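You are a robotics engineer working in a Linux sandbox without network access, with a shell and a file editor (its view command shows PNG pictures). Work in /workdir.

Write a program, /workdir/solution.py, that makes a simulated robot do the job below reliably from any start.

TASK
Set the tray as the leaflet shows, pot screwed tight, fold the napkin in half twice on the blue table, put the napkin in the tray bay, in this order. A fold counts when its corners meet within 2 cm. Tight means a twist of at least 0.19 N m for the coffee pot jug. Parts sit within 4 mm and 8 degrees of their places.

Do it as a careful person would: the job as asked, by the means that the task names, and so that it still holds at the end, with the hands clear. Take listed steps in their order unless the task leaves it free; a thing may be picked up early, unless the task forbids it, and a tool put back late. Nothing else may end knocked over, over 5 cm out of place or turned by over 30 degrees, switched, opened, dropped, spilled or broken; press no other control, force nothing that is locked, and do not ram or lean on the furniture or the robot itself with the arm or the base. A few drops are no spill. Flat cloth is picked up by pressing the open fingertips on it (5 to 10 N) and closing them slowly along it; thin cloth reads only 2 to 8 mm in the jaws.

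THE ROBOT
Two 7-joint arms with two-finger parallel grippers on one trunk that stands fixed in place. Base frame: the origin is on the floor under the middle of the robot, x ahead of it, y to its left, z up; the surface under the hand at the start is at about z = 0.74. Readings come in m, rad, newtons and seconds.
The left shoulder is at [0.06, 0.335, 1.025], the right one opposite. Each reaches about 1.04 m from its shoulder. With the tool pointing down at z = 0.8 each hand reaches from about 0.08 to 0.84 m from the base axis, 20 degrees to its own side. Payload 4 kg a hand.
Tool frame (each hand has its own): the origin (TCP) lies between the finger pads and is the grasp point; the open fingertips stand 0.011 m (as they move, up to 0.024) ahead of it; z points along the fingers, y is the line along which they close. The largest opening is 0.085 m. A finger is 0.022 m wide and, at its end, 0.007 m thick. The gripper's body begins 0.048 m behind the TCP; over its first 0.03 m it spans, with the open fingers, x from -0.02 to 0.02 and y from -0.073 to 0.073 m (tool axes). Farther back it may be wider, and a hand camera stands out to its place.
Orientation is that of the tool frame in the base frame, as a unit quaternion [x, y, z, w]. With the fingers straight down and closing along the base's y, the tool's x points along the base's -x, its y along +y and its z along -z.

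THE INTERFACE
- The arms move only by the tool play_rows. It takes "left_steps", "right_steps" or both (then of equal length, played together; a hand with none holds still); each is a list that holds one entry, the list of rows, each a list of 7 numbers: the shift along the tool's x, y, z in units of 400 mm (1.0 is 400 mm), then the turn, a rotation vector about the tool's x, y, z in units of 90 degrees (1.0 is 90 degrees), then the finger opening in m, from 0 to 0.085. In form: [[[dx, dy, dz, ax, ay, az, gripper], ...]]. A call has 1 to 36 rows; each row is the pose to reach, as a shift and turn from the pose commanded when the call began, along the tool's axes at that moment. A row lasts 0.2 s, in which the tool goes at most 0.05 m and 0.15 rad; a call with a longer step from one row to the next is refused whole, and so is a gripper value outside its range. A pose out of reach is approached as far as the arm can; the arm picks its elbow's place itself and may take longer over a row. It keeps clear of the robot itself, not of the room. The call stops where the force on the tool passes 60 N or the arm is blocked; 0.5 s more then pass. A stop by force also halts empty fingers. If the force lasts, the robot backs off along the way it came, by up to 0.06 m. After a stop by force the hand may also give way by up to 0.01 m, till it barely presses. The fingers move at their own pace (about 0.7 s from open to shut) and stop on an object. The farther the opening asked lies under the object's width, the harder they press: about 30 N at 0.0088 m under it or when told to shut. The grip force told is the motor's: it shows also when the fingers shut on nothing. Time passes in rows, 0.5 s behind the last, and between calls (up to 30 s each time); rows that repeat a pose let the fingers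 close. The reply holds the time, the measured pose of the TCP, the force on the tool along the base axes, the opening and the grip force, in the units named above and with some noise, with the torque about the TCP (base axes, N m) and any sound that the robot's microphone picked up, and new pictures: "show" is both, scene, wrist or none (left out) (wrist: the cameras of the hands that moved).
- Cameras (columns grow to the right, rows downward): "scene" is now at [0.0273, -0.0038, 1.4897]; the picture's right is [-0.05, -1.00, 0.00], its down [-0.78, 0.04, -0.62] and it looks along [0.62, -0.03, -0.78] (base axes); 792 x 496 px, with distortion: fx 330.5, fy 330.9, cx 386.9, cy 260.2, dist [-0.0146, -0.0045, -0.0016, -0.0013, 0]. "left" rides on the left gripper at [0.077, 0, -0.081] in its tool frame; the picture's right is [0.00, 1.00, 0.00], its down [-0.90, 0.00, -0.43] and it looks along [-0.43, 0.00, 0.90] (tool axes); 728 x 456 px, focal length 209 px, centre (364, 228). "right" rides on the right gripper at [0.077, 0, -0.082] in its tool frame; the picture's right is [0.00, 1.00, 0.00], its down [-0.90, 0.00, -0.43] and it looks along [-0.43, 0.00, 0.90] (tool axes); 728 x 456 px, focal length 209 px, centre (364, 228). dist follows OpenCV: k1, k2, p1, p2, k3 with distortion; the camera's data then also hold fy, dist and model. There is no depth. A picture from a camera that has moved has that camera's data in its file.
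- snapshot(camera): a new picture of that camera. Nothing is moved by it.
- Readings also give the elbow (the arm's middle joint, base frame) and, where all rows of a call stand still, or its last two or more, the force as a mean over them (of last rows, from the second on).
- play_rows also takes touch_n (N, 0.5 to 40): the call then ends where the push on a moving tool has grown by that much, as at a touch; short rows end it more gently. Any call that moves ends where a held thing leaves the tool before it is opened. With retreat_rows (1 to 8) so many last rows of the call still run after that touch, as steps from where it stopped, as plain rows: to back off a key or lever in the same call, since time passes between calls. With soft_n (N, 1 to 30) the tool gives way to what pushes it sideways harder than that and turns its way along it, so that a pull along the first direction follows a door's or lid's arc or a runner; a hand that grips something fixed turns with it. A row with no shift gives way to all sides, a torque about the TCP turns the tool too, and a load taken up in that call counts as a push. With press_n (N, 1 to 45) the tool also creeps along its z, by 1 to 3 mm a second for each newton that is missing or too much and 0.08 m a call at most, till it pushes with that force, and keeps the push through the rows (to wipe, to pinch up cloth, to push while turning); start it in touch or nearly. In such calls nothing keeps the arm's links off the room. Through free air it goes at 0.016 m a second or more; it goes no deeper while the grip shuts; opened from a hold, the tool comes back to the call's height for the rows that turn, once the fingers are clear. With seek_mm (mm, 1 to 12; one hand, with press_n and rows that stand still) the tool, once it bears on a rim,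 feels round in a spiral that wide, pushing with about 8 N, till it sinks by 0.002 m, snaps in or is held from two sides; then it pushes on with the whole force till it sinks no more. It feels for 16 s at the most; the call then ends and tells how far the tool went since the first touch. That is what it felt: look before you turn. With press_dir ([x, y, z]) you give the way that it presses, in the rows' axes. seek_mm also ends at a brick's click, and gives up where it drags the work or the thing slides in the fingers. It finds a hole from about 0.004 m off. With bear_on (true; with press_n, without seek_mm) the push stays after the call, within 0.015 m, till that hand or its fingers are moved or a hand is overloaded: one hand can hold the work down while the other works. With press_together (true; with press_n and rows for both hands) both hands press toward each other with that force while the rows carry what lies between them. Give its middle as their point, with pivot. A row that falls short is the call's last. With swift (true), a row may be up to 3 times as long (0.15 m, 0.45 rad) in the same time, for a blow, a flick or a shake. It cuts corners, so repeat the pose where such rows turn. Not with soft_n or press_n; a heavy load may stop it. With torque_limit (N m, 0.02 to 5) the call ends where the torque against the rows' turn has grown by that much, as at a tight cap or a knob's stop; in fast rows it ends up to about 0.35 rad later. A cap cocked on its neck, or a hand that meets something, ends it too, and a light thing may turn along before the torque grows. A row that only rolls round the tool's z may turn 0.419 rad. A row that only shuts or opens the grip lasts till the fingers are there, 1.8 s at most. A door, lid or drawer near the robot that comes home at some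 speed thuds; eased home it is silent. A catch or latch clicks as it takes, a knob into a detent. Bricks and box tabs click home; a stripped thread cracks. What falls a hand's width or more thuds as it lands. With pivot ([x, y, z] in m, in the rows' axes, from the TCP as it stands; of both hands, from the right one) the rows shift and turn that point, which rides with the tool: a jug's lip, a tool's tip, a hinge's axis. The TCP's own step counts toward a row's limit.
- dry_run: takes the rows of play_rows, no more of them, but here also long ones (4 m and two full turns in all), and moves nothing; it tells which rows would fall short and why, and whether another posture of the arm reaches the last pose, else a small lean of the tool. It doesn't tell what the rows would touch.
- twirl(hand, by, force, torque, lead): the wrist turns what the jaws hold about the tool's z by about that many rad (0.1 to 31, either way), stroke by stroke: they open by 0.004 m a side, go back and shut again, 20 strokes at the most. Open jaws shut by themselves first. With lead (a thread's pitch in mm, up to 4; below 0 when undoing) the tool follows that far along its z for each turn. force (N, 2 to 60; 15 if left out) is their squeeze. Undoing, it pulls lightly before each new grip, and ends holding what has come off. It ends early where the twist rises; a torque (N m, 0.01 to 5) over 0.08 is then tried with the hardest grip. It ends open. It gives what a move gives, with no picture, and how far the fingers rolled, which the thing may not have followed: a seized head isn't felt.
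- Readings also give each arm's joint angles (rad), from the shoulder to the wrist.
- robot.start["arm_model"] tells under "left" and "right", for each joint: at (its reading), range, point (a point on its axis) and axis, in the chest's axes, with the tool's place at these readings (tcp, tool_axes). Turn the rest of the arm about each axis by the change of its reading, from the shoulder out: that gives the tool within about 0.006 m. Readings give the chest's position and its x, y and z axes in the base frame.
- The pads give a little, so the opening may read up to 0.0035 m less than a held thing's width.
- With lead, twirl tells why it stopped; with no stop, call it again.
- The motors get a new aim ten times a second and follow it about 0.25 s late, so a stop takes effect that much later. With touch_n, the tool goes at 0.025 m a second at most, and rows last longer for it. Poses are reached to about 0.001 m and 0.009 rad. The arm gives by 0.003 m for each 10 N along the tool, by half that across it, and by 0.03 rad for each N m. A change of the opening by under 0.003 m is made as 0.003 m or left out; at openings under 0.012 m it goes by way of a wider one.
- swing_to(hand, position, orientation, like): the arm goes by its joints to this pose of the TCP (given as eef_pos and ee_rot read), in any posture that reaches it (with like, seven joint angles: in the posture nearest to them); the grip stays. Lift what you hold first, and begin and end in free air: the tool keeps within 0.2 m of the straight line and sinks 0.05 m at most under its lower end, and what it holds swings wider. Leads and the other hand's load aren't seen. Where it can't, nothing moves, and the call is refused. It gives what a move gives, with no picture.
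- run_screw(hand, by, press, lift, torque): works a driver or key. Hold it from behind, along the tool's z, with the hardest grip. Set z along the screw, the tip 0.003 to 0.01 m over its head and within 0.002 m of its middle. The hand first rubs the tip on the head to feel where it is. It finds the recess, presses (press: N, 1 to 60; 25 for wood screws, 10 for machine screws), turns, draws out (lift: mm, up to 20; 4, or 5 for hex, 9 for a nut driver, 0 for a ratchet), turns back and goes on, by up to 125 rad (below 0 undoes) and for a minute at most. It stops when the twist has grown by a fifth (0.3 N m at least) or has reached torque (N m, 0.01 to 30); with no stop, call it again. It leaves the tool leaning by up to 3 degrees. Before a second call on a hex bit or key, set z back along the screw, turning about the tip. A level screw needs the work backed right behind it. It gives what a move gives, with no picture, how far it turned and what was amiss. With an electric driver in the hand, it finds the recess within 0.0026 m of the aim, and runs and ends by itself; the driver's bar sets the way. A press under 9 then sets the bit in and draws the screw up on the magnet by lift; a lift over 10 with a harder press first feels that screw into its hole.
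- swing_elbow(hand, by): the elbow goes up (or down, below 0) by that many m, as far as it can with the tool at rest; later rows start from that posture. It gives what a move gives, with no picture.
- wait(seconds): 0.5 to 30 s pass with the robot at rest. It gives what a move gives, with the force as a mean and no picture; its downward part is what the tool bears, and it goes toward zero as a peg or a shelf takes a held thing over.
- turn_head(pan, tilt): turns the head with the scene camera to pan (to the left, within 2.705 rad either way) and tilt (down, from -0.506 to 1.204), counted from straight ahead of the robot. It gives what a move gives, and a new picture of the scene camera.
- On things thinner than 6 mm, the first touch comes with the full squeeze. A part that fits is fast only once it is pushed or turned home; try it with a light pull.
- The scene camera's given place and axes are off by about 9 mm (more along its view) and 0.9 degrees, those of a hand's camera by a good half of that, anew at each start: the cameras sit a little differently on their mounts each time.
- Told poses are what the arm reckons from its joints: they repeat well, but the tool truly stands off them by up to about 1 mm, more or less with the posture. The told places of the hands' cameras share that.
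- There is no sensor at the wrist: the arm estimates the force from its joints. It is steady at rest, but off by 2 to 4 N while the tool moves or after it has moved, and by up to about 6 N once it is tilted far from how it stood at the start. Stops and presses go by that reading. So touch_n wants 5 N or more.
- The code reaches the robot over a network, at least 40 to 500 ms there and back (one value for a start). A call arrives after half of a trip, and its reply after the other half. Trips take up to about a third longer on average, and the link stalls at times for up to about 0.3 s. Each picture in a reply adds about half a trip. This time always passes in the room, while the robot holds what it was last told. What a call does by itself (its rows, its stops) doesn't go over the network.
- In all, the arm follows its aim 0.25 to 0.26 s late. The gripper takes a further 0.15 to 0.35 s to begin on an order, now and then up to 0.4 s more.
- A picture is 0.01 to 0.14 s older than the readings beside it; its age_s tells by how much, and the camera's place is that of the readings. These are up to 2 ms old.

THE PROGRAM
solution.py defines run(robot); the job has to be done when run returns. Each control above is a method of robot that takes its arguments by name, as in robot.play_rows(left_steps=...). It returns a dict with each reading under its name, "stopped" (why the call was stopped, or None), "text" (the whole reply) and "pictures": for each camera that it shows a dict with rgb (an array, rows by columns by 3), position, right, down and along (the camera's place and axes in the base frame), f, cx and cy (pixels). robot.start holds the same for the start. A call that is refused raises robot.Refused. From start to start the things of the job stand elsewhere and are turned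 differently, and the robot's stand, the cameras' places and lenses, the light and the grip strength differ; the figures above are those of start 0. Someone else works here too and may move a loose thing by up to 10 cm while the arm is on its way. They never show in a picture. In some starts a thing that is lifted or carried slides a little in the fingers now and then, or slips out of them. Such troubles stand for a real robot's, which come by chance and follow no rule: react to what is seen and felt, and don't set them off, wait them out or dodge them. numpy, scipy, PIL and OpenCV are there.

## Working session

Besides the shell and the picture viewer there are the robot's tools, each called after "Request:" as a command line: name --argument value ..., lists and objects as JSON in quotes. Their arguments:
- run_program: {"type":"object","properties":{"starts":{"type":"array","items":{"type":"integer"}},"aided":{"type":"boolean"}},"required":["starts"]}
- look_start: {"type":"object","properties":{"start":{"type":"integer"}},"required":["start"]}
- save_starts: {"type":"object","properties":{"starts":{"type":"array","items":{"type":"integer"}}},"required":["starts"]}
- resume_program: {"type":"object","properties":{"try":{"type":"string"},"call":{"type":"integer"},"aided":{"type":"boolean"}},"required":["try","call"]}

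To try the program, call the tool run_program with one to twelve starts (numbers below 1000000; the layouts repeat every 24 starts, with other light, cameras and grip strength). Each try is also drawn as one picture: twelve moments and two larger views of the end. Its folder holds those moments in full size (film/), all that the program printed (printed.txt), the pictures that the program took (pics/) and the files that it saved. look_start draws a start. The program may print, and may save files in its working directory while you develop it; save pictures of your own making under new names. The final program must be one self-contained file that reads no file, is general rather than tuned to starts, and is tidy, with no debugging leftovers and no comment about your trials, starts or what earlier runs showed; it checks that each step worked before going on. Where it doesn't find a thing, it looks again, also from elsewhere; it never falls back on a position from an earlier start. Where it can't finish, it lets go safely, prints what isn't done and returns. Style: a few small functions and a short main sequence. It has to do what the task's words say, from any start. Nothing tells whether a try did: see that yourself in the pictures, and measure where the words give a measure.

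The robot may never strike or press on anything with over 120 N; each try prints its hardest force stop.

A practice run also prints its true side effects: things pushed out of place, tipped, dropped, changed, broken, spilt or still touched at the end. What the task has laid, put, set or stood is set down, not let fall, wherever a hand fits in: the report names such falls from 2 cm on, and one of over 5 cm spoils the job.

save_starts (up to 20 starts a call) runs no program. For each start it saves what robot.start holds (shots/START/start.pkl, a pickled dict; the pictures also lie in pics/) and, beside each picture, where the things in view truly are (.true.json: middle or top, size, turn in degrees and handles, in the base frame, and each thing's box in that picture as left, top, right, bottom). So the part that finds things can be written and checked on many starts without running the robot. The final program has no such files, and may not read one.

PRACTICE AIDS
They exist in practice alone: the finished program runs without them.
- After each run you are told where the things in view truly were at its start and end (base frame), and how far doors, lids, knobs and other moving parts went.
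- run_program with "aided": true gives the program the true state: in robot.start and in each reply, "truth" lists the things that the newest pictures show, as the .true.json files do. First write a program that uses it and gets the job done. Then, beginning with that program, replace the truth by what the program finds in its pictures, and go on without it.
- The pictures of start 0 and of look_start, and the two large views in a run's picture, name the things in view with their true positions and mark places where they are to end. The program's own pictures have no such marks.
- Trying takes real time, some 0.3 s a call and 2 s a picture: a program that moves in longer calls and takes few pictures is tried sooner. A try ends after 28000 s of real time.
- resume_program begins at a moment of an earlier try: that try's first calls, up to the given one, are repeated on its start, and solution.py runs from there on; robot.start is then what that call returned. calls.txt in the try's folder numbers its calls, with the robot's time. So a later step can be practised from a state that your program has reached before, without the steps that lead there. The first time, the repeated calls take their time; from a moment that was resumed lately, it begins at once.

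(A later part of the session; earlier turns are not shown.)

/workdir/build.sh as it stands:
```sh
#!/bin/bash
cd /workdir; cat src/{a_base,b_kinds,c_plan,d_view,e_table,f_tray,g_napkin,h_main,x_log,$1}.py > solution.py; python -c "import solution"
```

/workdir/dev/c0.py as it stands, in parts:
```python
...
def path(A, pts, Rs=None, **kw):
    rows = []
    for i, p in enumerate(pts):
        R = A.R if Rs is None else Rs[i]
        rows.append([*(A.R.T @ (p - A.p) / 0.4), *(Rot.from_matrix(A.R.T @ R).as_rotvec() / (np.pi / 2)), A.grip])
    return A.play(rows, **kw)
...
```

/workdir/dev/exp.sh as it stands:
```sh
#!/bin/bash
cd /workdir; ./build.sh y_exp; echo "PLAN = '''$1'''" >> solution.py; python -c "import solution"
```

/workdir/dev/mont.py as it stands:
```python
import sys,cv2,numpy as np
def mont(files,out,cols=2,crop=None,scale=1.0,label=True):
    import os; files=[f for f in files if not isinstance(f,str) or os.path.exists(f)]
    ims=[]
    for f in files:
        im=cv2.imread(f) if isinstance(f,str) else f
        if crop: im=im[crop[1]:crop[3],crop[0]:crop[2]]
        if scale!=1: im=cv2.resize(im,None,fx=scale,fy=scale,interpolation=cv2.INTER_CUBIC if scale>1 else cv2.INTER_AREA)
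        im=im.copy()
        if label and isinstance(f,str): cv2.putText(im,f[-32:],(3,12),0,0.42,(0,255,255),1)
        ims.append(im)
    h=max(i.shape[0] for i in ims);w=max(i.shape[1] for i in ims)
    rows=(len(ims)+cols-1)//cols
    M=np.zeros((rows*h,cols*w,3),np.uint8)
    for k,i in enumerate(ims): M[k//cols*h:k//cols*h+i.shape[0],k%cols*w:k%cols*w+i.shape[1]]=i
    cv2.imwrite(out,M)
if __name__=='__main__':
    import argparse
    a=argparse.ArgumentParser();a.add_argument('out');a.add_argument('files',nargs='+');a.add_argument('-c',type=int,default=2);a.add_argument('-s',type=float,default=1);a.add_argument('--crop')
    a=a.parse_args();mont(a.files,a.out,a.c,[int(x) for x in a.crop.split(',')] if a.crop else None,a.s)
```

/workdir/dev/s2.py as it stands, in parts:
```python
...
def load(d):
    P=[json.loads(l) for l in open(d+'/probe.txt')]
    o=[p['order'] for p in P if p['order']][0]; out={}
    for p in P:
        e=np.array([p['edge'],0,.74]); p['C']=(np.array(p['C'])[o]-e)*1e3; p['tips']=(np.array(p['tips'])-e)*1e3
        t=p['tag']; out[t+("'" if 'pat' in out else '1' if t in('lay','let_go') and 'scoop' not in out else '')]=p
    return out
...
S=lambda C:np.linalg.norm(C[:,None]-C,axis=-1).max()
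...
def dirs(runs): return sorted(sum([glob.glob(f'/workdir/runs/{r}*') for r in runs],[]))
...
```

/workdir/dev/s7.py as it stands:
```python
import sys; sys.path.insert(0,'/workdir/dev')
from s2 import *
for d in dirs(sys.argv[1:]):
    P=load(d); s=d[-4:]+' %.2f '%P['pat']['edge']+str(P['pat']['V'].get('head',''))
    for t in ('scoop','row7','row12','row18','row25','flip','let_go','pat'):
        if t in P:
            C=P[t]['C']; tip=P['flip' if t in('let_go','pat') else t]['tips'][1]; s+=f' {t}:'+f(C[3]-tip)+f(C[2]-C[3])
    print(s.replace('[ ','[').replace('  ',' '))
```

Request:
run_program --starts '[1227,1219,1205,1234,1203,1210,1229,1218,1242,1243]' --aided true

```text
start 1227: the program ran to its end; ended at 107 s after 45 calls; force stops 0; side effects: none; picture: runs/066_start1227/film.png
truly, at the start (base frame, m): coffee pot boiler middle [0.829, -0.126, 0.772], turned -115.0 degrees; coffee funnel middle [0.52, -0.388, 0.779], turned -96.0 degrees; filter gasket middle [0.512, -0.458, 0.762], turned -96.0 degrees; coffee pot lid middle [0.722, -0.093, 0.757], turned -93.0 degrees; demitasse middle [0.642, -0.683, 0.762], turned 11.0 degrees; demitasse middle [0.537, -0.553, 0.762], turned 161.0 degrees; blue sugar bowl middle [0.548, -0.074, 0.758], turned -85.0 degrees; sugar bowl lid middle [0.624, -0.128, 0.755], turned -107.0 degrees; coffee pot jug middle [0.529, -0.2, 0.775], turned 96.0 degrees; napkin middle [0.678, 0.186, 0.74], its own corners [[0.57, 0.38, 0.741], [0.487, 0.089, 0.741], [0.778, 0.0, 0.741], [0.86, 0.291, 0.742]], 100% lying open; blue table top [0.815, -0.15, 0.74], turned -90.0 degrees; tray bay top [0.72, -0.482, 0.745], turned -90.0 degrees; funnel rest middle [0.516, -0.423, 0.759], turned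 -96.0 degrees; coffee tray middle [0.72, -0.4, 0.75], turned -90.0 degrees
truly, at the end (base frame, m): coffee pot boiler middle [0.829, -0.126, 0.772], turned -115.0 degrees; coffee funnel middle [0.52, -0.388, 0.779], turned -96.0 degrees; filter gasket middle [0.512, -0.458, 0.762], turned -96.0 degrees; coffee pot lid middle [0.722, -0.093, 0.757], turned -93.0 degrees; demitasse middle [0.642, -0.683, 0.762], turned 11.0 degrees; blue sugar bowl middle [0.548, -0.074, 0.758], turned -85.0 degrees; sugar bowl lid middle [0.624, -0.128, 0.755], turned -107.0 degrees; coffee pot jug middle [0.529, -0.2, 0.775], turned 96.0 degrees; napkin middle [0.502, 0.075, 0.744], its own corners [[0.421, 0.02, 0.731], [0.428, 0.013, 0.731], [0.429, 0.012, 0.727], [0.429, 0.018, 0.741]], 26% lying open; blue table top [0.815, -0.15, 0.74], turned -90.0 degrees; tray bay top [0.72, -0.482, 0.745], turned -90.0 degrees

start 1219: the program ran to its end; ended at 110 s after 45 calls; force stops 0; side effects: none; picture: runs/066_start1219/film.png
truly, at the start (base frame, m): coffee pot boiler middle [0.836, -0.073, 0.772], turned -102.0 degrees; coffee funnel middle [0.496, -0.315, 0.779], turned -97.0 degrees; filter gasket middle [0.487, -0.384, 0.762], turned -97.0 degrees; coffee pot lid middle [0.714, -0.078, 0.757], turned -68.0 degrees; demitasse middle [0.477, -0.476, 0.762], turned 150.0 degrees; demitasse middle [0.616, -0.626, 0.762], turned 51.0 degrees; blue sugar bowl middle [0.471, -0.034, 0.758], turned -80.0 degrees; sugar bowl lid middle [0.579, -0.07, 0.755], turned -172.0 degrees; coffee pot jug middle [0.487, -0.141, 0.775], turned 89.0 degrees; napkin middle [0.606, 0.219, 0.74], its own corners [[0.447, 0.374, 0.741], [0.452, 0.071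, 0.741], [0.755, 0.07, 0.741], [0.751, 0.372, 0.742]], 100% lying open; blue table top [0.765, -0.1, 0.74], turned -90.0 degrees; tray bay top [0.67, -0.432, 0.745], turned -90.0 degrees; funnel rest middle [0.491, -0.35, 0.759], turned -97.0 degrees; coffee tray middle [0.67, -0.35, 0.75], turned -90.0 degrees
truly, at the end (base frame, m): coffee pot boiler middle [0.836, -0.073, 0.772], turned -102.0 degrees; coffee funnel middle [0.496, -0.315, 0.779], turned -97.0 degrees; filter gasket middle [0.487, -0.384, 0.762], turned -97.0 degrees; coffee pot lid middle [0.714, -0.078, 0.757], turned -68.0 degrees; demitasse middle [0.477, -0.476, 0.762], turned 150.0 degrees; blue sugar bowl middle [0.471, -0.034, 0.758], turned -80.0 degrees; sugar bowl lid middle [0.579, -0.07, 0.755], turned -172.0 degrees; coffee pot jug middle [0.487, -0.141, 0.775], turned 89.0 degrees; napkin middle [0.447, 0.073, 0.743], its own corners [[0.379, -0.004, 0.715], [0.386, 0.005, 0.727], [0.392, 0.0, 0.732], [0.38, 0.006, 0.727]], 26% lying open; blue table top [0.765, -0.1, 0.74], turned -90.0 degrees; tray bay top [0.67, -0.432, 0.745], turned -90.0 degrees; funnel rest middle [0.491, -0.35, 0.759], turned -97.0 degrees

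start 1205: the program ran to its end; ended at 106 s after 45 calls; force stops 0; side effects: none; picture: runs/066_start1205/film.png
truly, at the start (base frame, m): coffee pot boiler middle [0.7, -0.075, 0.772], turned -90.0 degrees; coffee funnel middle [0.425, -0.244, 0.779], turned -86.0 degrees; filter gasket middle [0.43, -0.314, 0.762], turned -86.0 degrees; coffee pot lid middle [0.603, -0.097, 0.757], turned -91.0 degrees; demitasse middle [0.455, -0.478, 0.762], turned -108.0 degrees; demitasse middle [0.472, -0.63, 0.762], turned 56.0 degrees; blue sugar bowl middle [0.847, -0.047, 0.758], turned 162.0 degrees; sugar bowl lid middle [0.548, -0.012, 0.755], turned -84.0 degrees; coffee pot jug middle [0.41, -0.106, 0.775], turned 100.0 degrees; napkin middle [0.571, 0.205, 0.74], its own corners [[0.374, 0.306, 0.741], [0.467, 0.019, 0.741], [0.758, 0.107, 0.741], [0.664, 0.394, 0.742]], 100% lying open; blue table top [0.715, -0.1, 0.74], turned -90.0 degrees; tray bay top [0.62, -0.432, 0.745], turned -90.0 degrees; coffee tray middle [0.62, -0.35, 0.75], turned -90.0 degrees; funnel rest middle [0.427, -0.279, 0.759], turned -86.0 degrees; coffee tray leaflet middle [0.889, -0.34, 0.873], turned -96.0 degrees
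truly, at the end (base frame, m): coffee pot boiler middle [0.7, -0.075, 0.772], turned -90.0 degrees; coffee funnel middle [0.425, -0.244, 0.779], turned -86.0 degrees; filter gasket middle [0.43, -0.314, 0.762], turned -86.0 degrees; coffee pot lid middle [0.603, -0.097, 0.757], turned -91.0 degrees; demitasse middle [0.455, -0.478, 0.762], turned -108.0 degrees; sugar bowl lid middle [0.548, -0.012, 0.755], turned -84.0 degrees; coffee pot jug middle [0.41, -0.106, 0.775], turned 100.0 degrees; napkin middle [0.41, 0.08, 0.747], its own corners [[0.335, 0.019, 0.748], [0.33, 0.02, 0.739], [0.333, 0.016, 0.733], [0.337, 0.021, 0.752]], 27% lying open; blue table top [0.715, -0.1, 0.74], turned -90.0 degrees; tray bay top [0.62, -0.432, 0.745], turned -90.0 degrees; funnel rest middle [0.427, -0.279, 0.759], turned -86.0 degrees

start 1234: the program ran to its end; ended at 109 s after 45 calls; force stops 0; side effects: none; picture: runs/066_start1234/film.png
truly, at the start (base frame, m): coffee pot boiler middle [0.891, -0.11, 0.772], turned -92.0 degrees; coffee funnel middle [0.482, -0.268, 0.779], turned -85.0 degrees; filter gasket middle [0.488, -0.338, 0.762], turned -85.0 degrees; coffee pot lid middle [0.698, -0.054, 0.757], turned -78.0 degrees; demitasse middle [0.488, -0.432, 0.762], turned -109.0 degrees; demitasse middle [0.472, -0.583, 0.762], turned 137.0 degrees; blue sugar bowl middle [0.481, -0.033, 0.758], turned -105.0 degrees; sugar bowl lid middle [0.615, -0.082, 0.755], turned -90.0 degrees; coffee pot jug middle [0.473, -0.139, 0.775], turned -22.0 degrees; napkin middle [0.696, 0.169, 0.74], its own corners [[0.542, 0.329, 0.741], [0.537, 0.027, 0.741], [0.84, 0.015, 0.741], [0.846, 0.317, 0.742]], 100% lying open; blue table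 top [0.765, -0.1, 0.74], turned -90.0 degrees; tray bay top [0.67, -0.432, 0.745], turned -90.0 degrees; coffee tray middle [0.67, -0.35, 0.75], turned -90.0 degrees; funnel rest middle [0.485, -0.303, 0.759], turned -85.0 degrees; coffee tray leaflet middle [0.912, -0.403, 0.873], turned -88.0 degrees
truly, at the end (base frame, m): coffee funnel middle [0.482, -0.268, 0.779], turned -85.0 degrees; filter gasket middle [0.488, -0.338, 0.762], turned -85.0 degrees; coffee pot lid middle [0.698, -0.054, 0.757], turned -78.0 degrees; demitasse middle [0.488, -0.432, 0.762], turned -109.0 degrees; blue sugar bowl middle [0.481, -0.033, 0.758], turned -105.0 degrees; sugar bowl lid middle [0.615, -0.082, 0.755], turned -90.0 degrees; coffee pot jug middle [0.473, -0.139, 0.775], turned -22.0 degrees; napkin middle [0.458, 0.069, 0.745], its own corners [[0.375, 0.02, 0.737], [0.378, 0.017, 0.737], [0.38, 0.012, 0.732], [0.388, 0.013, 0.743]], 26% lying open; blue table top [0.765, -0.1, 0.74], turned -90.0 degrees; tray bay top [0.67, -0.432, 0.745], turned -90.0 degrees; funnel rest middle [0.485, -0.303, 0.759], turned -85.0 degrees

start 1203: the program ran to its end; ended at 110 s after 45 calls; force stops 0; side effects: none; picture: runs/066_start1203/film.png
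truly, at the start (base frame, m): coffee pot boiler middle [0.829, -0.126, 0.772], turned -115.0 degrees; coffee funnel middle [0.52, -0.388, 0.779], turned -96.0 degrees; filter gasket middle [0.512, -0.458, 0.762], turned -96.0 degrees; coffee pot lid middle [0.722, -0.093, 0.757], turned -93.0 degrees; demitasse middle [0.642, -0.683, 0.762], turned 11.0 degrees; demitasse middle [0.537, -0.553, 0.762], turned 161.0 degrees; blue sugar bowl middle [0.548, -0.074, 0.758], turned -85.0 degrees; sugar bowl lid middle [0.624, -0.128, 0.755], turned -107.0 degrees; coffee pot jug middle [0.529, -0.2, 0.775], turned 96.0 degrees; napkin middle [0.678, 0.186, 0.74], its own corners [[0.57, 0.38, 0.741], [0.487, 0.089, 0.741], [0.778, 0.0, 0.741], [0.86, 0.291, 0.742]], 100% lying open; blue table top [0.815, -0.15, 0.74], turned -90.0 degrees; tray bay top [0.72, -0.482, 0.745], turned -90.0 degrees; funnel rest middle [0.516, -0.423, 0.759], turned -96.0 degrees; coffee tray middle [0.72, -0.4, 0.75], turned -90.0 degrees
truly, at the end (base frame, m): coffee pot boiler middle [0.829, -0.126, 0.772], turned -115.0 degrees; coffee funnel middle [0.52, -0.388, 0.779], turned -96.0 degrees; filter gasket middle [0.512, -0.458, 0.762], turned -96.0 degrees; coffee pot lid middle [0.722, -0.093, 0.757], turned -93.0 degrees; blue sugar bowl middle [0.548, -0.074, 0.758], turned -85.0 degrees; sugar bowl lid middle [0.624, -0.128, 0.755], turned -107.0 degrees; coffee pot jug middle [0.529, -0.2, 0.775], turned 96.0 degrees; napkin middle [0.506, 0.073, 0.744], its own corners [[0.423, 0.016, 0.74], [0.428, 0.016, 0.736], [0.433, 0.01, 0.733], [0.432, 0.018, 0.746]], 26% lying open; blue table top [0.815, -0.15, 0.74], turned -90.0 degrees; tray bay top [0.72, -0.482, 0.745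], turned -90.0 degrees

start 1210: the program ran to its end; ended at 117 s after 45 calls; force stops 0; side effects: none; picture: runs/066_start1210/film.png
truly, at the start (base frame, m): coffee pot boiler middle [0.891, -0.11, 0.772], turned -92.0 degrees; coffee funnel middle [0.482, -0.268, 0.779], turned -85.0 degrees; filter gasket middle [0.488, -0.338, 0.762], turned -85.0 degrees; coffee pot lid middle [0.698, -0.054, 0.757], turned -78.0 degrees; demitasse middle [0.488, -0.432, 0.762], turned -109.0 degrees; demitasse middle [0.472, -0.583, 0.762], turned 137.0 degrees; blue sugar bowl middle [0.481, -0.033, 0.758], turned -105.0 degrees; sugar bowl lid middle [0.615, -0.082, 0.755], turned -90.0 degrees; coffee pot jug middle [0.473, -0.139, 0.775], turned -22.0 degrees; napkin middle [0.696, 0.169, 0.74], its own corners [[0.542, 0.329, 0.741], [0.537, 0.027, 0.741], [0.84, 0.015, 0.741], [0.846, 0.317, 0.742]], 100% lying open; blue table top [0.765, -0.1, 0.74], turned -90.0 degrees; tray bay top [0.67, -0.432, 0.745], turned -90.0 degrees; funnel rest middle [0.485, -0.303, 0.759], turned -85.0 degrees; coffee tray middle [0.67, -0.35, 0.75], turned -90.0 degrees
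truly, at the end (base frame, m): coffee funnel middle [0.482, -0.268, 0.779], turned -85.0 degrees; filter gasket middle [0.488, -0.338, 0.762], turned -85.0 degrees; coffee pot lid middle [0.698, -0.054, 0.757], turned -78.0 degrees; demitasse middle [0.488, -0.432, 0.762], turned -109.0 degrees; blue sugar bowl middle [0.481, -0.033, 0.758], turned -105.0 degrees; sugar bowl lid middle [0.615, -0.082, 0.755], turned -90.0 degrees; coffee pot jug middle [0.473, -0.139, 0.775], turned -22.0 degrees; napkin middle [0.449, 0.077, 0.742], its own corners [[0.376, 0.006, 0.722], [0.386, 0.004, 0.731], [0.388, 0.003, 0.731], [0.378, 0.01, 0.733]], 27% lying open; blue table top [0.765, -0.1, 0.74], turned -90.0 degrees; tray bay top [0.67, -0.432, 0.745], turned -90.0 degrees; funnel rest middle [0.485, -0.303, 0.759], turned -85.0 degrees

start 1229: the program ran to its end; ended at 120 s after 45 calls; force stops 0; side effects: none; picture: runs/066_start1229/film.png
truly, at the start (base frame, m): coffee pot boiler middle [0.7, -0.075, 0.772], turned -90.0 degrees; coffee funnel middle [0.425, -0.244, 0.779], turned -86.0 degrees; filter gasket middle [0.43, -0.314, 0.762], turned -86.0 degrees; coffee pot lid middle [0.603, -0.097, 0.757], turned -91.0 degrees; demitasse middle [0.455, -0.478, 0.762], turned -108.0 degrees; demitasse middle [0.472, -0.629, 0.762], turned 56.0 degrees; blue sugar bowl middle [0.847, -0.047, 0.758], turned 162.0 degrees; sugar bowl lid middle [0.548, -0.012, 0.755], turned -84.0 degrees; coffee pot jug middle [0.41, -0.106, 0.775], turned 100.0 degrees; napkin middle [0.571, 0.205, 0.74], its own corners [[0.374, 0.306, 0.741], [0.467, 0.019, 0.741], [0.758, 0.108, 0.741], [0.664, 0.395, 0.742]], 100% lying open; blue table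 top [0.715, -0.1, 0.74], turned -90.0 degrees; tray bay top [0.62, -0.432, 0.745], turned -90.0 degrees; coffee tray middle [0.62, -0.35, 0.75], turned -90.0 degrees; funnel rest middle [0.427, -0.279, 0.759], turned -86.0 degrees; coffee tray leaflet middle [0.889, -0.34, 0.873], turned -96.0 degrees
truly, at the end (base frame, m): coffee pot boiler middle [0.7, -0.075, 0.772], turned -90.0 degrees; coffee funnel middle [0.425, -0.244, 0.779], turned -86.0 degrees; filter gasket middle [0.43, -0.314, 0.762], turned -86.0 degrees; coffee pot lid middle [0.603, -0.097, 0.757], turned -91.0 degrees; demitasse middle [0.455, -0.478, 0.762], turned -108.0 degrees; sugar bowl lid middle [0.548, -0.012, 0.755], turned -84.0 degrees; coffee pot jug middle [0.41, -0.106, 0.775], turned 100.0 degrees; napkin middle [0.408, 0.071, 0.744], its own corners [[0.325, 0.022, 0.744], [0.327, 0.016, 0.738], [0.331, 0.012, 0.733], [0.336, 0.016, 0.744]], 26% lying open; blue table top [0.715, -0.1, 0.74], turned -90.0 degrees; tray bay top [0.62, -0.432, 0.745], turned -90.0 degrees; funnel rest middle [0.427, -0.279, 0.759], turned -86.0 degrees

start 1218: the program ran to its end; ended at 127 s after 52 calls; force stops 0; side effects: none; picture: runs/066_start1218/film.png
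truly, at the start (base frame, m): coffee pot boiler middle [0.805, -0.078, 0.772], turned -114.0 degrees; coffee funnel middle [0.531, -0.25, 0.779], turned -102.0 degrees; filter gasket middle [0.516, -0.319, 0.762], turned -102.0 degrees; coffee pot lid middle [0.7, -0.08, 0.757], turned -90.0 degrees; demitasse middle [0.554, -0.439, 0.762], turned 45.0 degrees; demitasse middle [0.651, -0.594, 0.762], turned 28.0 degrees; blue sugar bowl middle [0.525, -0.021, 0.758], turned -159.0 degrees; sugar bowl lid middle [0.624, -0.097, 0.755], turned -89.0 degrees; coffee pot jug middle [0.518, -0.13, 0.775], turned -11.0 degrees; napkin middle [0.686, 0.198, 0.74], its own corners [[0.523, 0.349, 0.741], [0.535, 0.047, 0.741], [0.839, 0.053, 0.741], [0.827, 0.355, 0.742]], 100% lying open; blue table top [0.815, -0.1, 0.74], turned -90.0 degrees; tray bay top [0.72, -0.432, 0.745], turned -90.0 degrees; funnel rest middle [0.524, -0.284, 0.759], turned -102.0 degrees; coffee tray middle [0.72, -0.35, 0.75], turned -90.0 degrees
truly, at the end (base frame, m): coffee pot boiler middle [0.805, -0.078, 0.772], turned -114.0 degrees; coffee funnel middle [0.531, -0.25, 0.779], turned -102.0 degrees; filter gasket middle [0.516, -0.319, 0.762], turned -102.0 degrees; coffee pot lid middle [0.7, -0.08, 0.757], turned -90.0 degrees; demitasse middle [0.554, -0.439, 0.762], turned 45.0 degrees; blue sugar bowl middle [0.525, -0.021, 0.758], turned -159.0 degrees; sugar bowl lid middle [0.624, -0.097, 0.755], turned -89.0 degrees; coffee pot jug middle [0.518, -0.13, 0.775], turned -11.0 degrees; napkin middle [0.504, 0.07, 0.744], its own corners [[0.422, 0.019, 0.735], [0.426, 0.017, 0.727], [0.429, 0.013, 0.723], [0.434, 0.01, 0.741]], 25% lying open; blue table top [0.815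, -0.1, 0.74], turned -90.0 degrees; tray bay top [0.72, -0.432, 0.745], turned -90.0 degrees; funnel rest middle [0.524, -0.284, 0.759], turned -102.0 degrees

start 1242: the program ran to its end; ended at 131 s after 52 calls; force stops 0; side effects: none; picture: runs/066_start1242/film.png
truly, at the start (base frame, m): coffee pot boiler middle [0.805, -0.078, 0.772], turned -114.0 degrees; coffee funnel middle [0.531, -0.25, 0.779], turned -102.0 degrees; filter gasket middle [0.517, -0.319, 0.762], turned -102.0 degrees; coffee pot lid middle [0.7, -0.08, 0.757], turned -90.0 degrees; demitasse middle [0.554, -0.439, 0.762], turned 45.0 degrees; demitasse middle [0.651, -0.593, 0.762], turned 28.0 degrees; blue sugar bowl middle [0.525, -0.021, 0.758], turned -159.0 degrees; sugar bowl lid middle [0.624, -0.097, 0.755], turned -89.0 degrees; coffee pot jug middle [0.518, -0.13, 0.775], turned -11.0 degrees; napkin middle [0.686, 0.198, 0.74], its own corners [[0.523, 0.349, 0.741], [0.535, 0.047, 0.741], [0.839, 0.053, 0.741], [0.827, 0.355, 0.742]], 100% lying open; blue table top [0.815, -0.1, 0.74], turned -90.0 degrees; tray bay top [0.72, -0.432, 0.745], turned -90.0 degrees; funnel rest middle [0.524, -0.284, 0.759], turned -102.0 degrees; coffee tray middle [0.72, -0.35, 0.75], turned -90.0 degrees
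truly, at the end (base frame, m): coffee pot boiler middle [0.805, -0.078, 0.772], turned -114.0 degrees; coffee funnel middle [0.531, -0.25, 0.779], turned -102.0 degrees; filter gasket middle [0.517, -0.319, 0.762], turned -102.0 degrees; coffee pot lid middle [0.7, -0.08, 0.757], turned -90.0 degrees; demitasse middle [0.554, -0.439, 0.762], turned 45.0 degrees; blue sugar bowl middle [0.525, -0.021, 0.758], turned -159.0 degrees; sugar bowl lid middle [0.624, -0.097, 0.755], turned -89.0 degrees; coffee pot jug middle [0.518, -0.13, 0.775], turned -11.0 degrees; napkin middle [0.504, 0.065, 0.745], its own corners [[0.428, -0.004, 0.727], [0.425, 0.016, 0.729], [0.429, 0.013, 0.725], [0.444, -0.004, 0.742]], 25% lying open; blue table top [0.815, -0.1, 0.74], turned -90.0 degrees; tray bay top [0.72, -0.432, 0.745], turned -90.0 degrees; funnel rest middle [0.524, -0.284, 0.759], turned -102.0 degrees

start 1243: the program ran to its end; ended at 113 s after 45 calls; force stops 0; side effects: none; picture: runs/066_start1243/film.png
truly, at the start (base frame, m): coffee pot boiler middle [0.836, -0.073, 0.772], turned -102.0 degrees; coffee funnel middle [0.496, -0.315, 0.779], turned -97.0 degrees; filter gasket middle [0.487, -0.384, 0.762], turned -97.0 degrees; coffee pot lid middle [0.714, -0.078, 0.757], turned -68.0 degrees; demitasse middle [0.477, -0.476, 0.762], turned 150.0 degrees; demitasse middle [0.616, -0.626, 0.762], turned 51.0 degrees; blue sugar bowl middle [0.471, -0.034, 0.758], turned -80.0 degrees; sugar bowl lid middle [0.579, -0.07, 0.755], turned -172.0 degrees; coffee pot jug middle [0.487, -0.141, 0.775], turned 89.0 degrees; napkin middle [0.606, 0.219, 0.74], its own corners [[0.447, 0.374, 0.741], [0.452, 0.071, 0.741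], [0.755, 0.07, 0.741], [0.751, 0.372, 0.742]], 100% lying open; blue table top [0.765, -0.1, 0.74], turned -90.0 degrees; tray bay top [0.67, -0.432, 0.745], turned -90.0 degrees; funnel rest middle [0.491, -0.35, 0.759], turned -97.0 degrees; coffee tray middle [0.67, -0.35, 0.75], turned -90.0 degrees
truly, at the end (base frame, m): coffee pot boiler middle [0.836, -0.073, 0.772], turned -102.0 degrees; coffee funnel middle [0.496, -0.315, 0.779], turned -97.0 degrees; filter gasket middle [0.487, -0.384, 0.762], turned -97.0 degrees; coffee pot lid middle [0.714, -0.078, 0.757], turned -68.0 degrees; demitasse middle [0.477, -0.476, 0.762], turned 150.0 degrees; blue sugar bowl middle [0.471, -0.034, 0.758], turned -80.0 degrees; sugar bowl lid middle [0.579, -0.07, 0.755], turned -172.0 degrees; coffee pot jug middle [0.487, -0.141, 0.775], turned 89.0 degrees; napkin middle [0.455, 0.072, 0.745], its own corners [[0.373, 0.012, 0.742], [0.378, 0.018, 0.736], [0.389, 0.008, 0.736], [0.383, 0.017, 0.75]], 25% lying open; blue table top [0.765, -0.1, 0.74], turned -90.0 degrees; tray bay top [0.67, -0.432, 0.745], turned -90.0 degrees; funnel rest middle [0.491, -0.35, 0.759], turned -97.0 degrees
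```

```bash
cd /workdir; python dev/s6.py 066; grep -h "pin\b\|NOT OK" runs/066*/log.txt | grep -v "{" | cut -c1-110; sed -i "s/'row25','flip'/'row25','flip','pin'/; s/if t in('let_go','pat')/if t in('let_go','pat','pin')/" dev/s7.py; python dev/s7.py 066; rm -f v/m.png; python dev/mont.py v/m.png $(for s in 1242 1205 1219; do ls runs/066_start$s/pics/*right.png | tail -6 | sed -n '1p;3,4p;6p'; done) -c 4 -s 0.6
```

```text
== {'head': 0.25, 'inplane': 1, 'adv': 0.001, 'lean': 1.0, 'R': [0.0, -0.006, 0.014]}
   1210 0.40 w2.5 slide [  0  -4] S=15 x[ -2 -12 -10] y[  1   3   7] z[ -9  -9 -18  -7] 
   1219 0.40 w2.3 slide [  0  -6] S=22 x[ -6 -13 -12] y[  5  -4   6] z[ -8 -13 -25 -13] 
   1243 0.40 w2.0 slide [ -5   2] S=18 x[-11 -16  -6] y[ 10   4   9] z[ -4  -4   2  10] 
   1203 0.45 w2.4 slide [ -7   5] S=15 x[ -5 -10  -1] y[  6   6   8] z[ -7  -4   0   6] 
   1227 0.45 w2.0 slide [ -7   3] S=15 x[ -1  -8   0] y[  1   8   6] z[-13  -9  -9   1] 
   t-b [-6.3  3. ] [2.9 2.8] best shift (4, -1) table [ 12  15  15  17  20] bay []
== {'head': None, 'inplane': 0, 'adv': 0.006, 'lean': 0.6, 'R': [0.005, -0.001, 0.014]}
   1205 0.35 w2.4 slide [ -4   6] S=20 x[ -3   2   4] y[  4   3   5] z[ -7  -1   8  12] 
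   1229 0.35 w2.4 slide [ -7   3] S=16 x[ -4  -6   5] y[  4  10   4] z[ -7  -2   4   4] 
   1234 0.40 w2.4 slide [ -7   5] S=16 x[ -2  -5   8] y[  5   8   1] z[ -8  -3  -3   3] 
   1218 0.45 w2.1 slide [ -8   4] S=19 x[ -3  -7   5] y[  4   6  -3] z[-17 -13  -5   1] 
   1242 0.45 w2.5 slide [ -7   3] S=30 x[ -4  -1  15] y[  3 -17 -17] z[-15 -11 -13   2] 
   t-b [ 3.6 -2. ] [3.  8.4] best shift (-5, 3) table [ 16  19  20  21  26] bay []
91 pin [0.7 -0.4 5.1] [0.1 1.9 3.8]
90 pin [1.1 0.1 4] [-1.8 3.5 5.2]
99 pin [0.3 -0.6 4.2] [-0.8 0 3.1]
90 NOT OK right [-2 -11.6 5.3] [0.96 1.24 -0.82 1 1.47 1.31 2.87] None
111 pin [-0.3 -0.3 4.3] [1.3 -1.9 3.9]
91 pin [0.2 -0.8 4.7] [0.2 -0.7 3.6]
68 NOT OK right [-1.4 -9.2 4.9] [0.96 1.25 -0.83 0.98 1.47 1.31 2.87] None
89 pin [0 0.2 4.9] [0.8 -0.6 4.1]
102 pin [-0.1 -0 5] [-1 0.8 5.4]
93 pin [1 -0.3 4.4] [-2.1 1.4 4.3]
92 NOT OK right [-1.2 -9.8 4.6] [0.96 1.24 -0.81 0.99 1.46 1.3 2.87] None
114 pin [0.5 -0 4.8] [-1.7 -2.9 6.7]
96 pin [0.3 -0.8 4.7] [-1.2 -0.8 2.9]
1203 0.45 0.25 scoop:[-13  3 17][-5  8  8] flip:[-15 -9 11][-7 -5  5] pin:[-18 -7 10][-7 -6  5] let_go:[-22 -11  2][-11 -5 -2] pat:[-27 -12 -7][-9 -2 -6]
1205 0.35 None scoop:[-14  0 16][-5  2  8] flip:[-10  5 15][-2  7  5] pin:[-10  5 15][-3  7  5] let_go:[-23 -9  3][-2  5  0] pat:[-24 -7 -2][-2 -2 -4]
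1210 0.40 0.25 scoop:[-12  4 15][-6  5  9] flip:[-11 -11 14][-7 -2  6] pin:[-14 -9 13][-7 -2  6] let_go:[-25 -11  9][-12  0 -1] pat:[-28 -21 -22][-2 -4 -11]
1218 0.45 None scoop:[-14  0 19][-6  4 10] flip:[-13 -3 19][-7  1 10] pin:[-16 -3 17][-7  1 10] let_go:[-27 -15  4][-11 -1  3] pat:[-32 -20 -14][-12  9 -6]
1219 0.40 0.25 scoop:[-13  2 16][-5  9  7] flip:[-12 -11 14][-5 -5  5] pin:[-16 -10 12][-4 -5  5] let_go:[-30 -19 -2][-15 -2 -5] pat:[-29 -24 -27][-1 -10 -12]
1227 0.45 0.25 scoop:[-11  4 16][-5  5  8] flip:[-13 -9 10][-9 -3  5] pin:[-16 -8  9][-9 -3  6] let_go:[-17 -14  6][-13 -2 -5] pat:[-25 -13 -10][-8  2 -10]
1229 0.35 None scoop:[-12 -0 17][-6  5  8] flip:[-12 -1 17][-6  1  6] pin:[-14 -1 16][-5  2  7] let_go:[-11 -6 17][-12  2  2] pat:[-27 -11 -12][-11  6  0]
1234 0.40 None scoop:[-14  1 18][-6  3  9] flip:[-12 -2 19][-7  2  7] pin:[-15 -2 18][-6  2  8] let_go:[-25 -9 -5][-13  6  4] pat:[-28 -13 -12][-13  7 -6]
1242 0.45 None scoop:[-12  3 15][-8  5 12] flip:[-11 -6 15][-9  1 12] pin:[-14 -5 14][-8  0 12] let_go:[-19 -13 11][-15 -3  2] pat:[-20 -32 -12][-16  0 -15]
1243 0.40 0.25 scoop:[-9  2 12][-5 13  6] flip:[-9 -9 10][-2 -10  4] pin:[-11 -9  8][-3 -9  4] let_go:[-15 -9  4][-11 -13 -3] pat:[-21 -15 -3][-10 -5 -8]
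```

View /workdir/v/m.png

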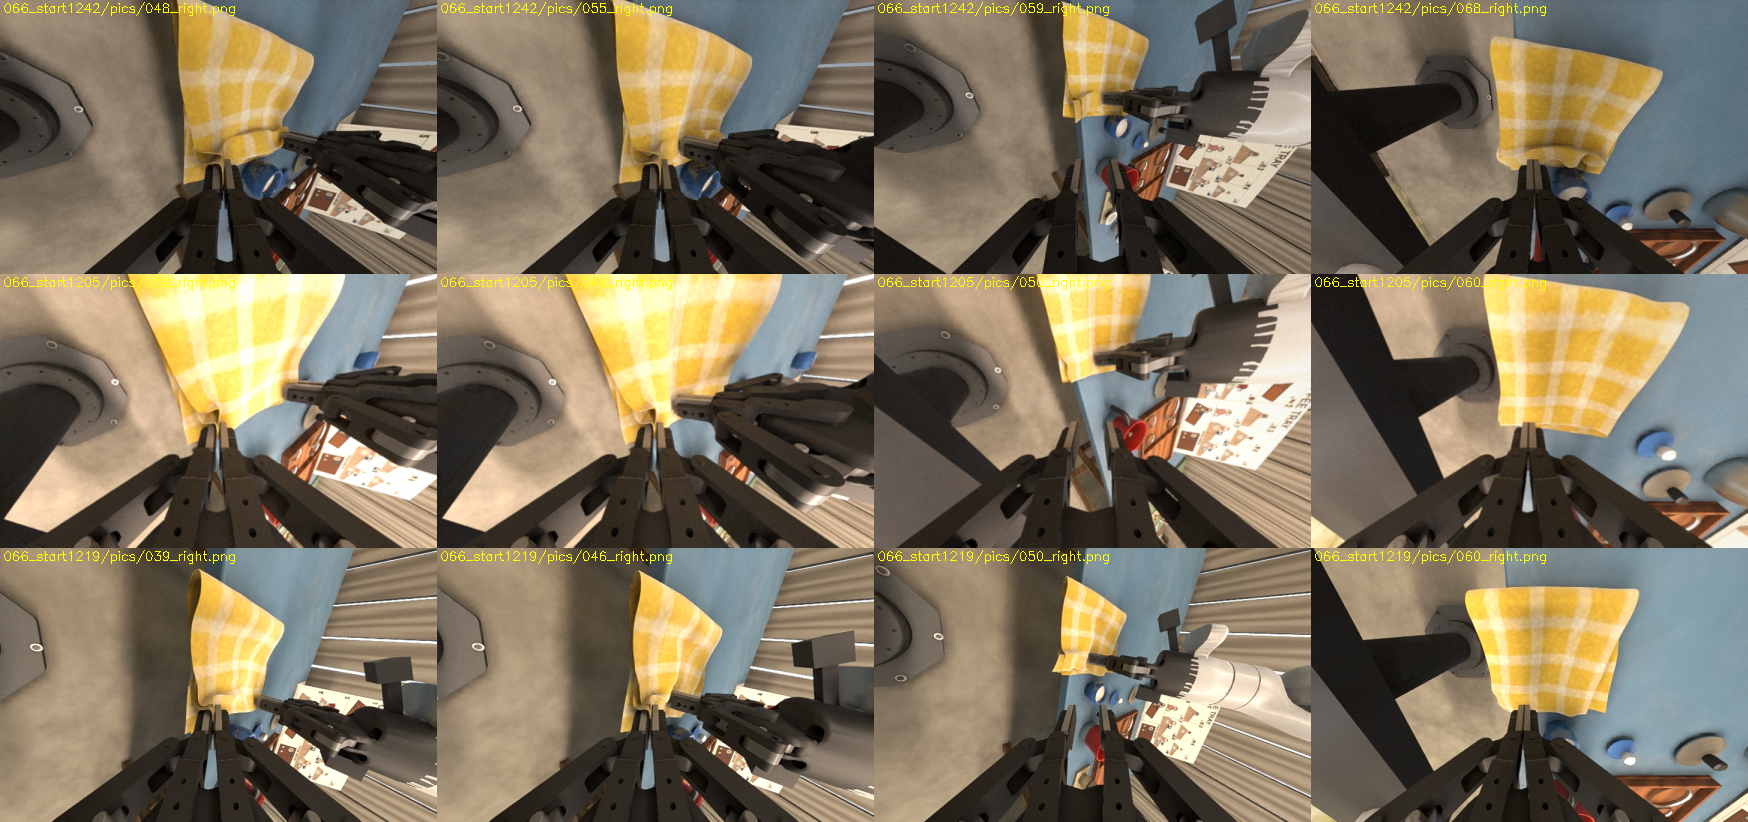

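```bash
cd /workdir; cat > dev/s8.py <<'E'
import sys; sys.path.insert(0,'/workdir/dev')
from s2 import *
rows=[]
for d in dirs(sys.argv[1:]):
    try: P=load(d)
    except Exception: continue
    if 'pat' not in P: continue
    F=P['flip']; B=np.array(F['box'])*1e3; Q=P['pat']['C']; C=P['scoop0']['C']
    rows.append((B[:,1].max()-F['C'][0,1], d[-13:], F['edge'], B[:,1].max()-F['C'][3,1], (F['C'][0]-C[0])[1], (F['C'][3]-F['C'][0])[1],(Q[2:,1].mean()-F['C'][2:,1].mean()), S(Q), P['pat']['top'], np.array(P['pat']['box'])[:,1].max()*1e3-Q[3,1]))
print(np.round(B))
for r in sorted(rows): print(r[1],'%.2f bottom %.0f top %.0f slide %.0f d %.0f fall %.0f S %.0f z %.3f top after %.0f'%(r[2],r[0],*r[3:]))
E
python dev/s8.py 059 064 065 066
```

```text
[[539. 134. 741.]
 [390. 145. 744.]
 [382.  18. 739.]
 [526.   4. 747.]]
064_start1203 0.45 bottom 131 top 128 slide 7 d 3 fall -10 S 16 z 0.772 top after 146
059_start2026 0.40 bottom 133 top 119 slide 1 d 14 fall -24 S 22 z 0.775 top after 142
064_start1219 0.40 bottom 134 top 124 slide 7 d 10 fall -9 S 17 z 0.766 top after 140
059_start2034 0.45 bottom 135 top 128 slide 5 d 7 fall -8 S 18 z 0.773 top after 140
059_start2035 0.40 bottom 135 top 124 slide 5 d 11 fall -10 S 18 z 0.782 top after 140
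064_start1227 0.45 bottom 135 top 127 slide 3 d 8 fall -24 S 24 z 0.768 top after 149
066_start1218 0.45 bottom 135 top 120 slide 3 d 15 fall -13 S 19 z 0.761 top after 139
064_start1218 0.45 bottom 136 top 117 slide -4 d 19 fall -13 S 15 z 0.763 top after 136
064_start1234 0.40 bottom 136 top 125 slide 5 d 11 fall -10 S 19 z 0.767 top after 141
065_start1219 0.40 bottom 136 top 119 slide -1 d 17 fall -26 S 20 z 0.763 top after 144
065_start1227 0.45 bottom 136 top 126 slide 3 d 10 fall -22 S 22 z 0.765 top after 142
066_start1242 0.45 bottom 136 top 127 slide 3 d 9 fall -26 S 30 z 0.765 top after 152
066_start1243 0.40 bottom 136 top 122 slide 3 d 14 fall -4 S 18 z 0.766 top after 131
064_start1205 0.35 bottom 137 top 121 slide -5 d 16 fall -12 S 15 z 0.765 top after 138
064_start1229 0.35 bottom 137 top 128 slide 5 d 9 fall -10 S 17 z 0.773 top after 143
066_start1234 0.40 bottom 137 top 125 slide 5 d 12 fall -8 S 16 z 0.772 top after 138
059_start2019 0.45 bottom 138 top 127 slide 5 d 11 fall -8 S 14 z 0.763 top after 138
059_start2050 0.40 bottom 138 top 117 slide -11 d 21 fall -20 S 16 z 0.770 top after 139
066_start1205 0.35 bottom 139 top 122 slide 6 d 17 fall -16 S 20 z 0.784 top after 138
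066_start1229 0.35 bottom 139 top 124 slide 2 d 15 fall -8 S 16 z 0.762 top after 137
065_start1234 0.40 bottom 140 top 130 slide 6 d 10 fall -6 S 16 z 0.765 top after 142
059_start1162 0.41 bottom 141 top 122 slide -5 d 19 fall -12 S 15 z 0.760 top after 137
064_start1210 0.41 bottom 143 top 124 slide -2 d 19 fall -20 S 12 z 0.773 top after 142
059_start2021 0.35 bottom 144 top 126 slide 1 d 18 fall -12 S 14 z 0.771 top after 140
066_start1203 0.45 bottom 145 top 134 slide 5 d 11 fall -2 S 15 z 0.765 top after 140
066_start1219 0.40 bottom 146 top 128 slide -5 d 18 fall -16 S 22 z 0.762 top after 140
066_start1227 0.45 bottom 146 top 137 slide 4 d 9 fall -2 S 15 z 0.762 top after 141
059_start1171 0.40 bottom 147 top 133 slide -1 d 14 fall -13 S 14 z 0.759 top after 143
065_start1205 0.35 bottom 148 top 134 slide 4 d 14 fall -10 S 17 z 0.770 top after 139
066_start1210 0.40 bottom 148 top 130 slide -5 d 18 fall -11 S 15 z 0.764 top after 141
```

```bash
cd /workdir && dev/exp.sh "V.update(rise=(M, pick([0, .04, .07, .08, .078, .014, 0], [0, .035, .06, .065, .06, .01, 0])))"; sed -i 's/rel(Q),/"b%.0f"%(np.array(P["flip"]["box"])[:,1].max()*1e3-P["flip"]["C"][0,1]),"fall",f((Q-P["flip"]["C"])[2:,:2].mean(0)),rel(Q),/' dev/s6.py
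```

```text
(no output)
```

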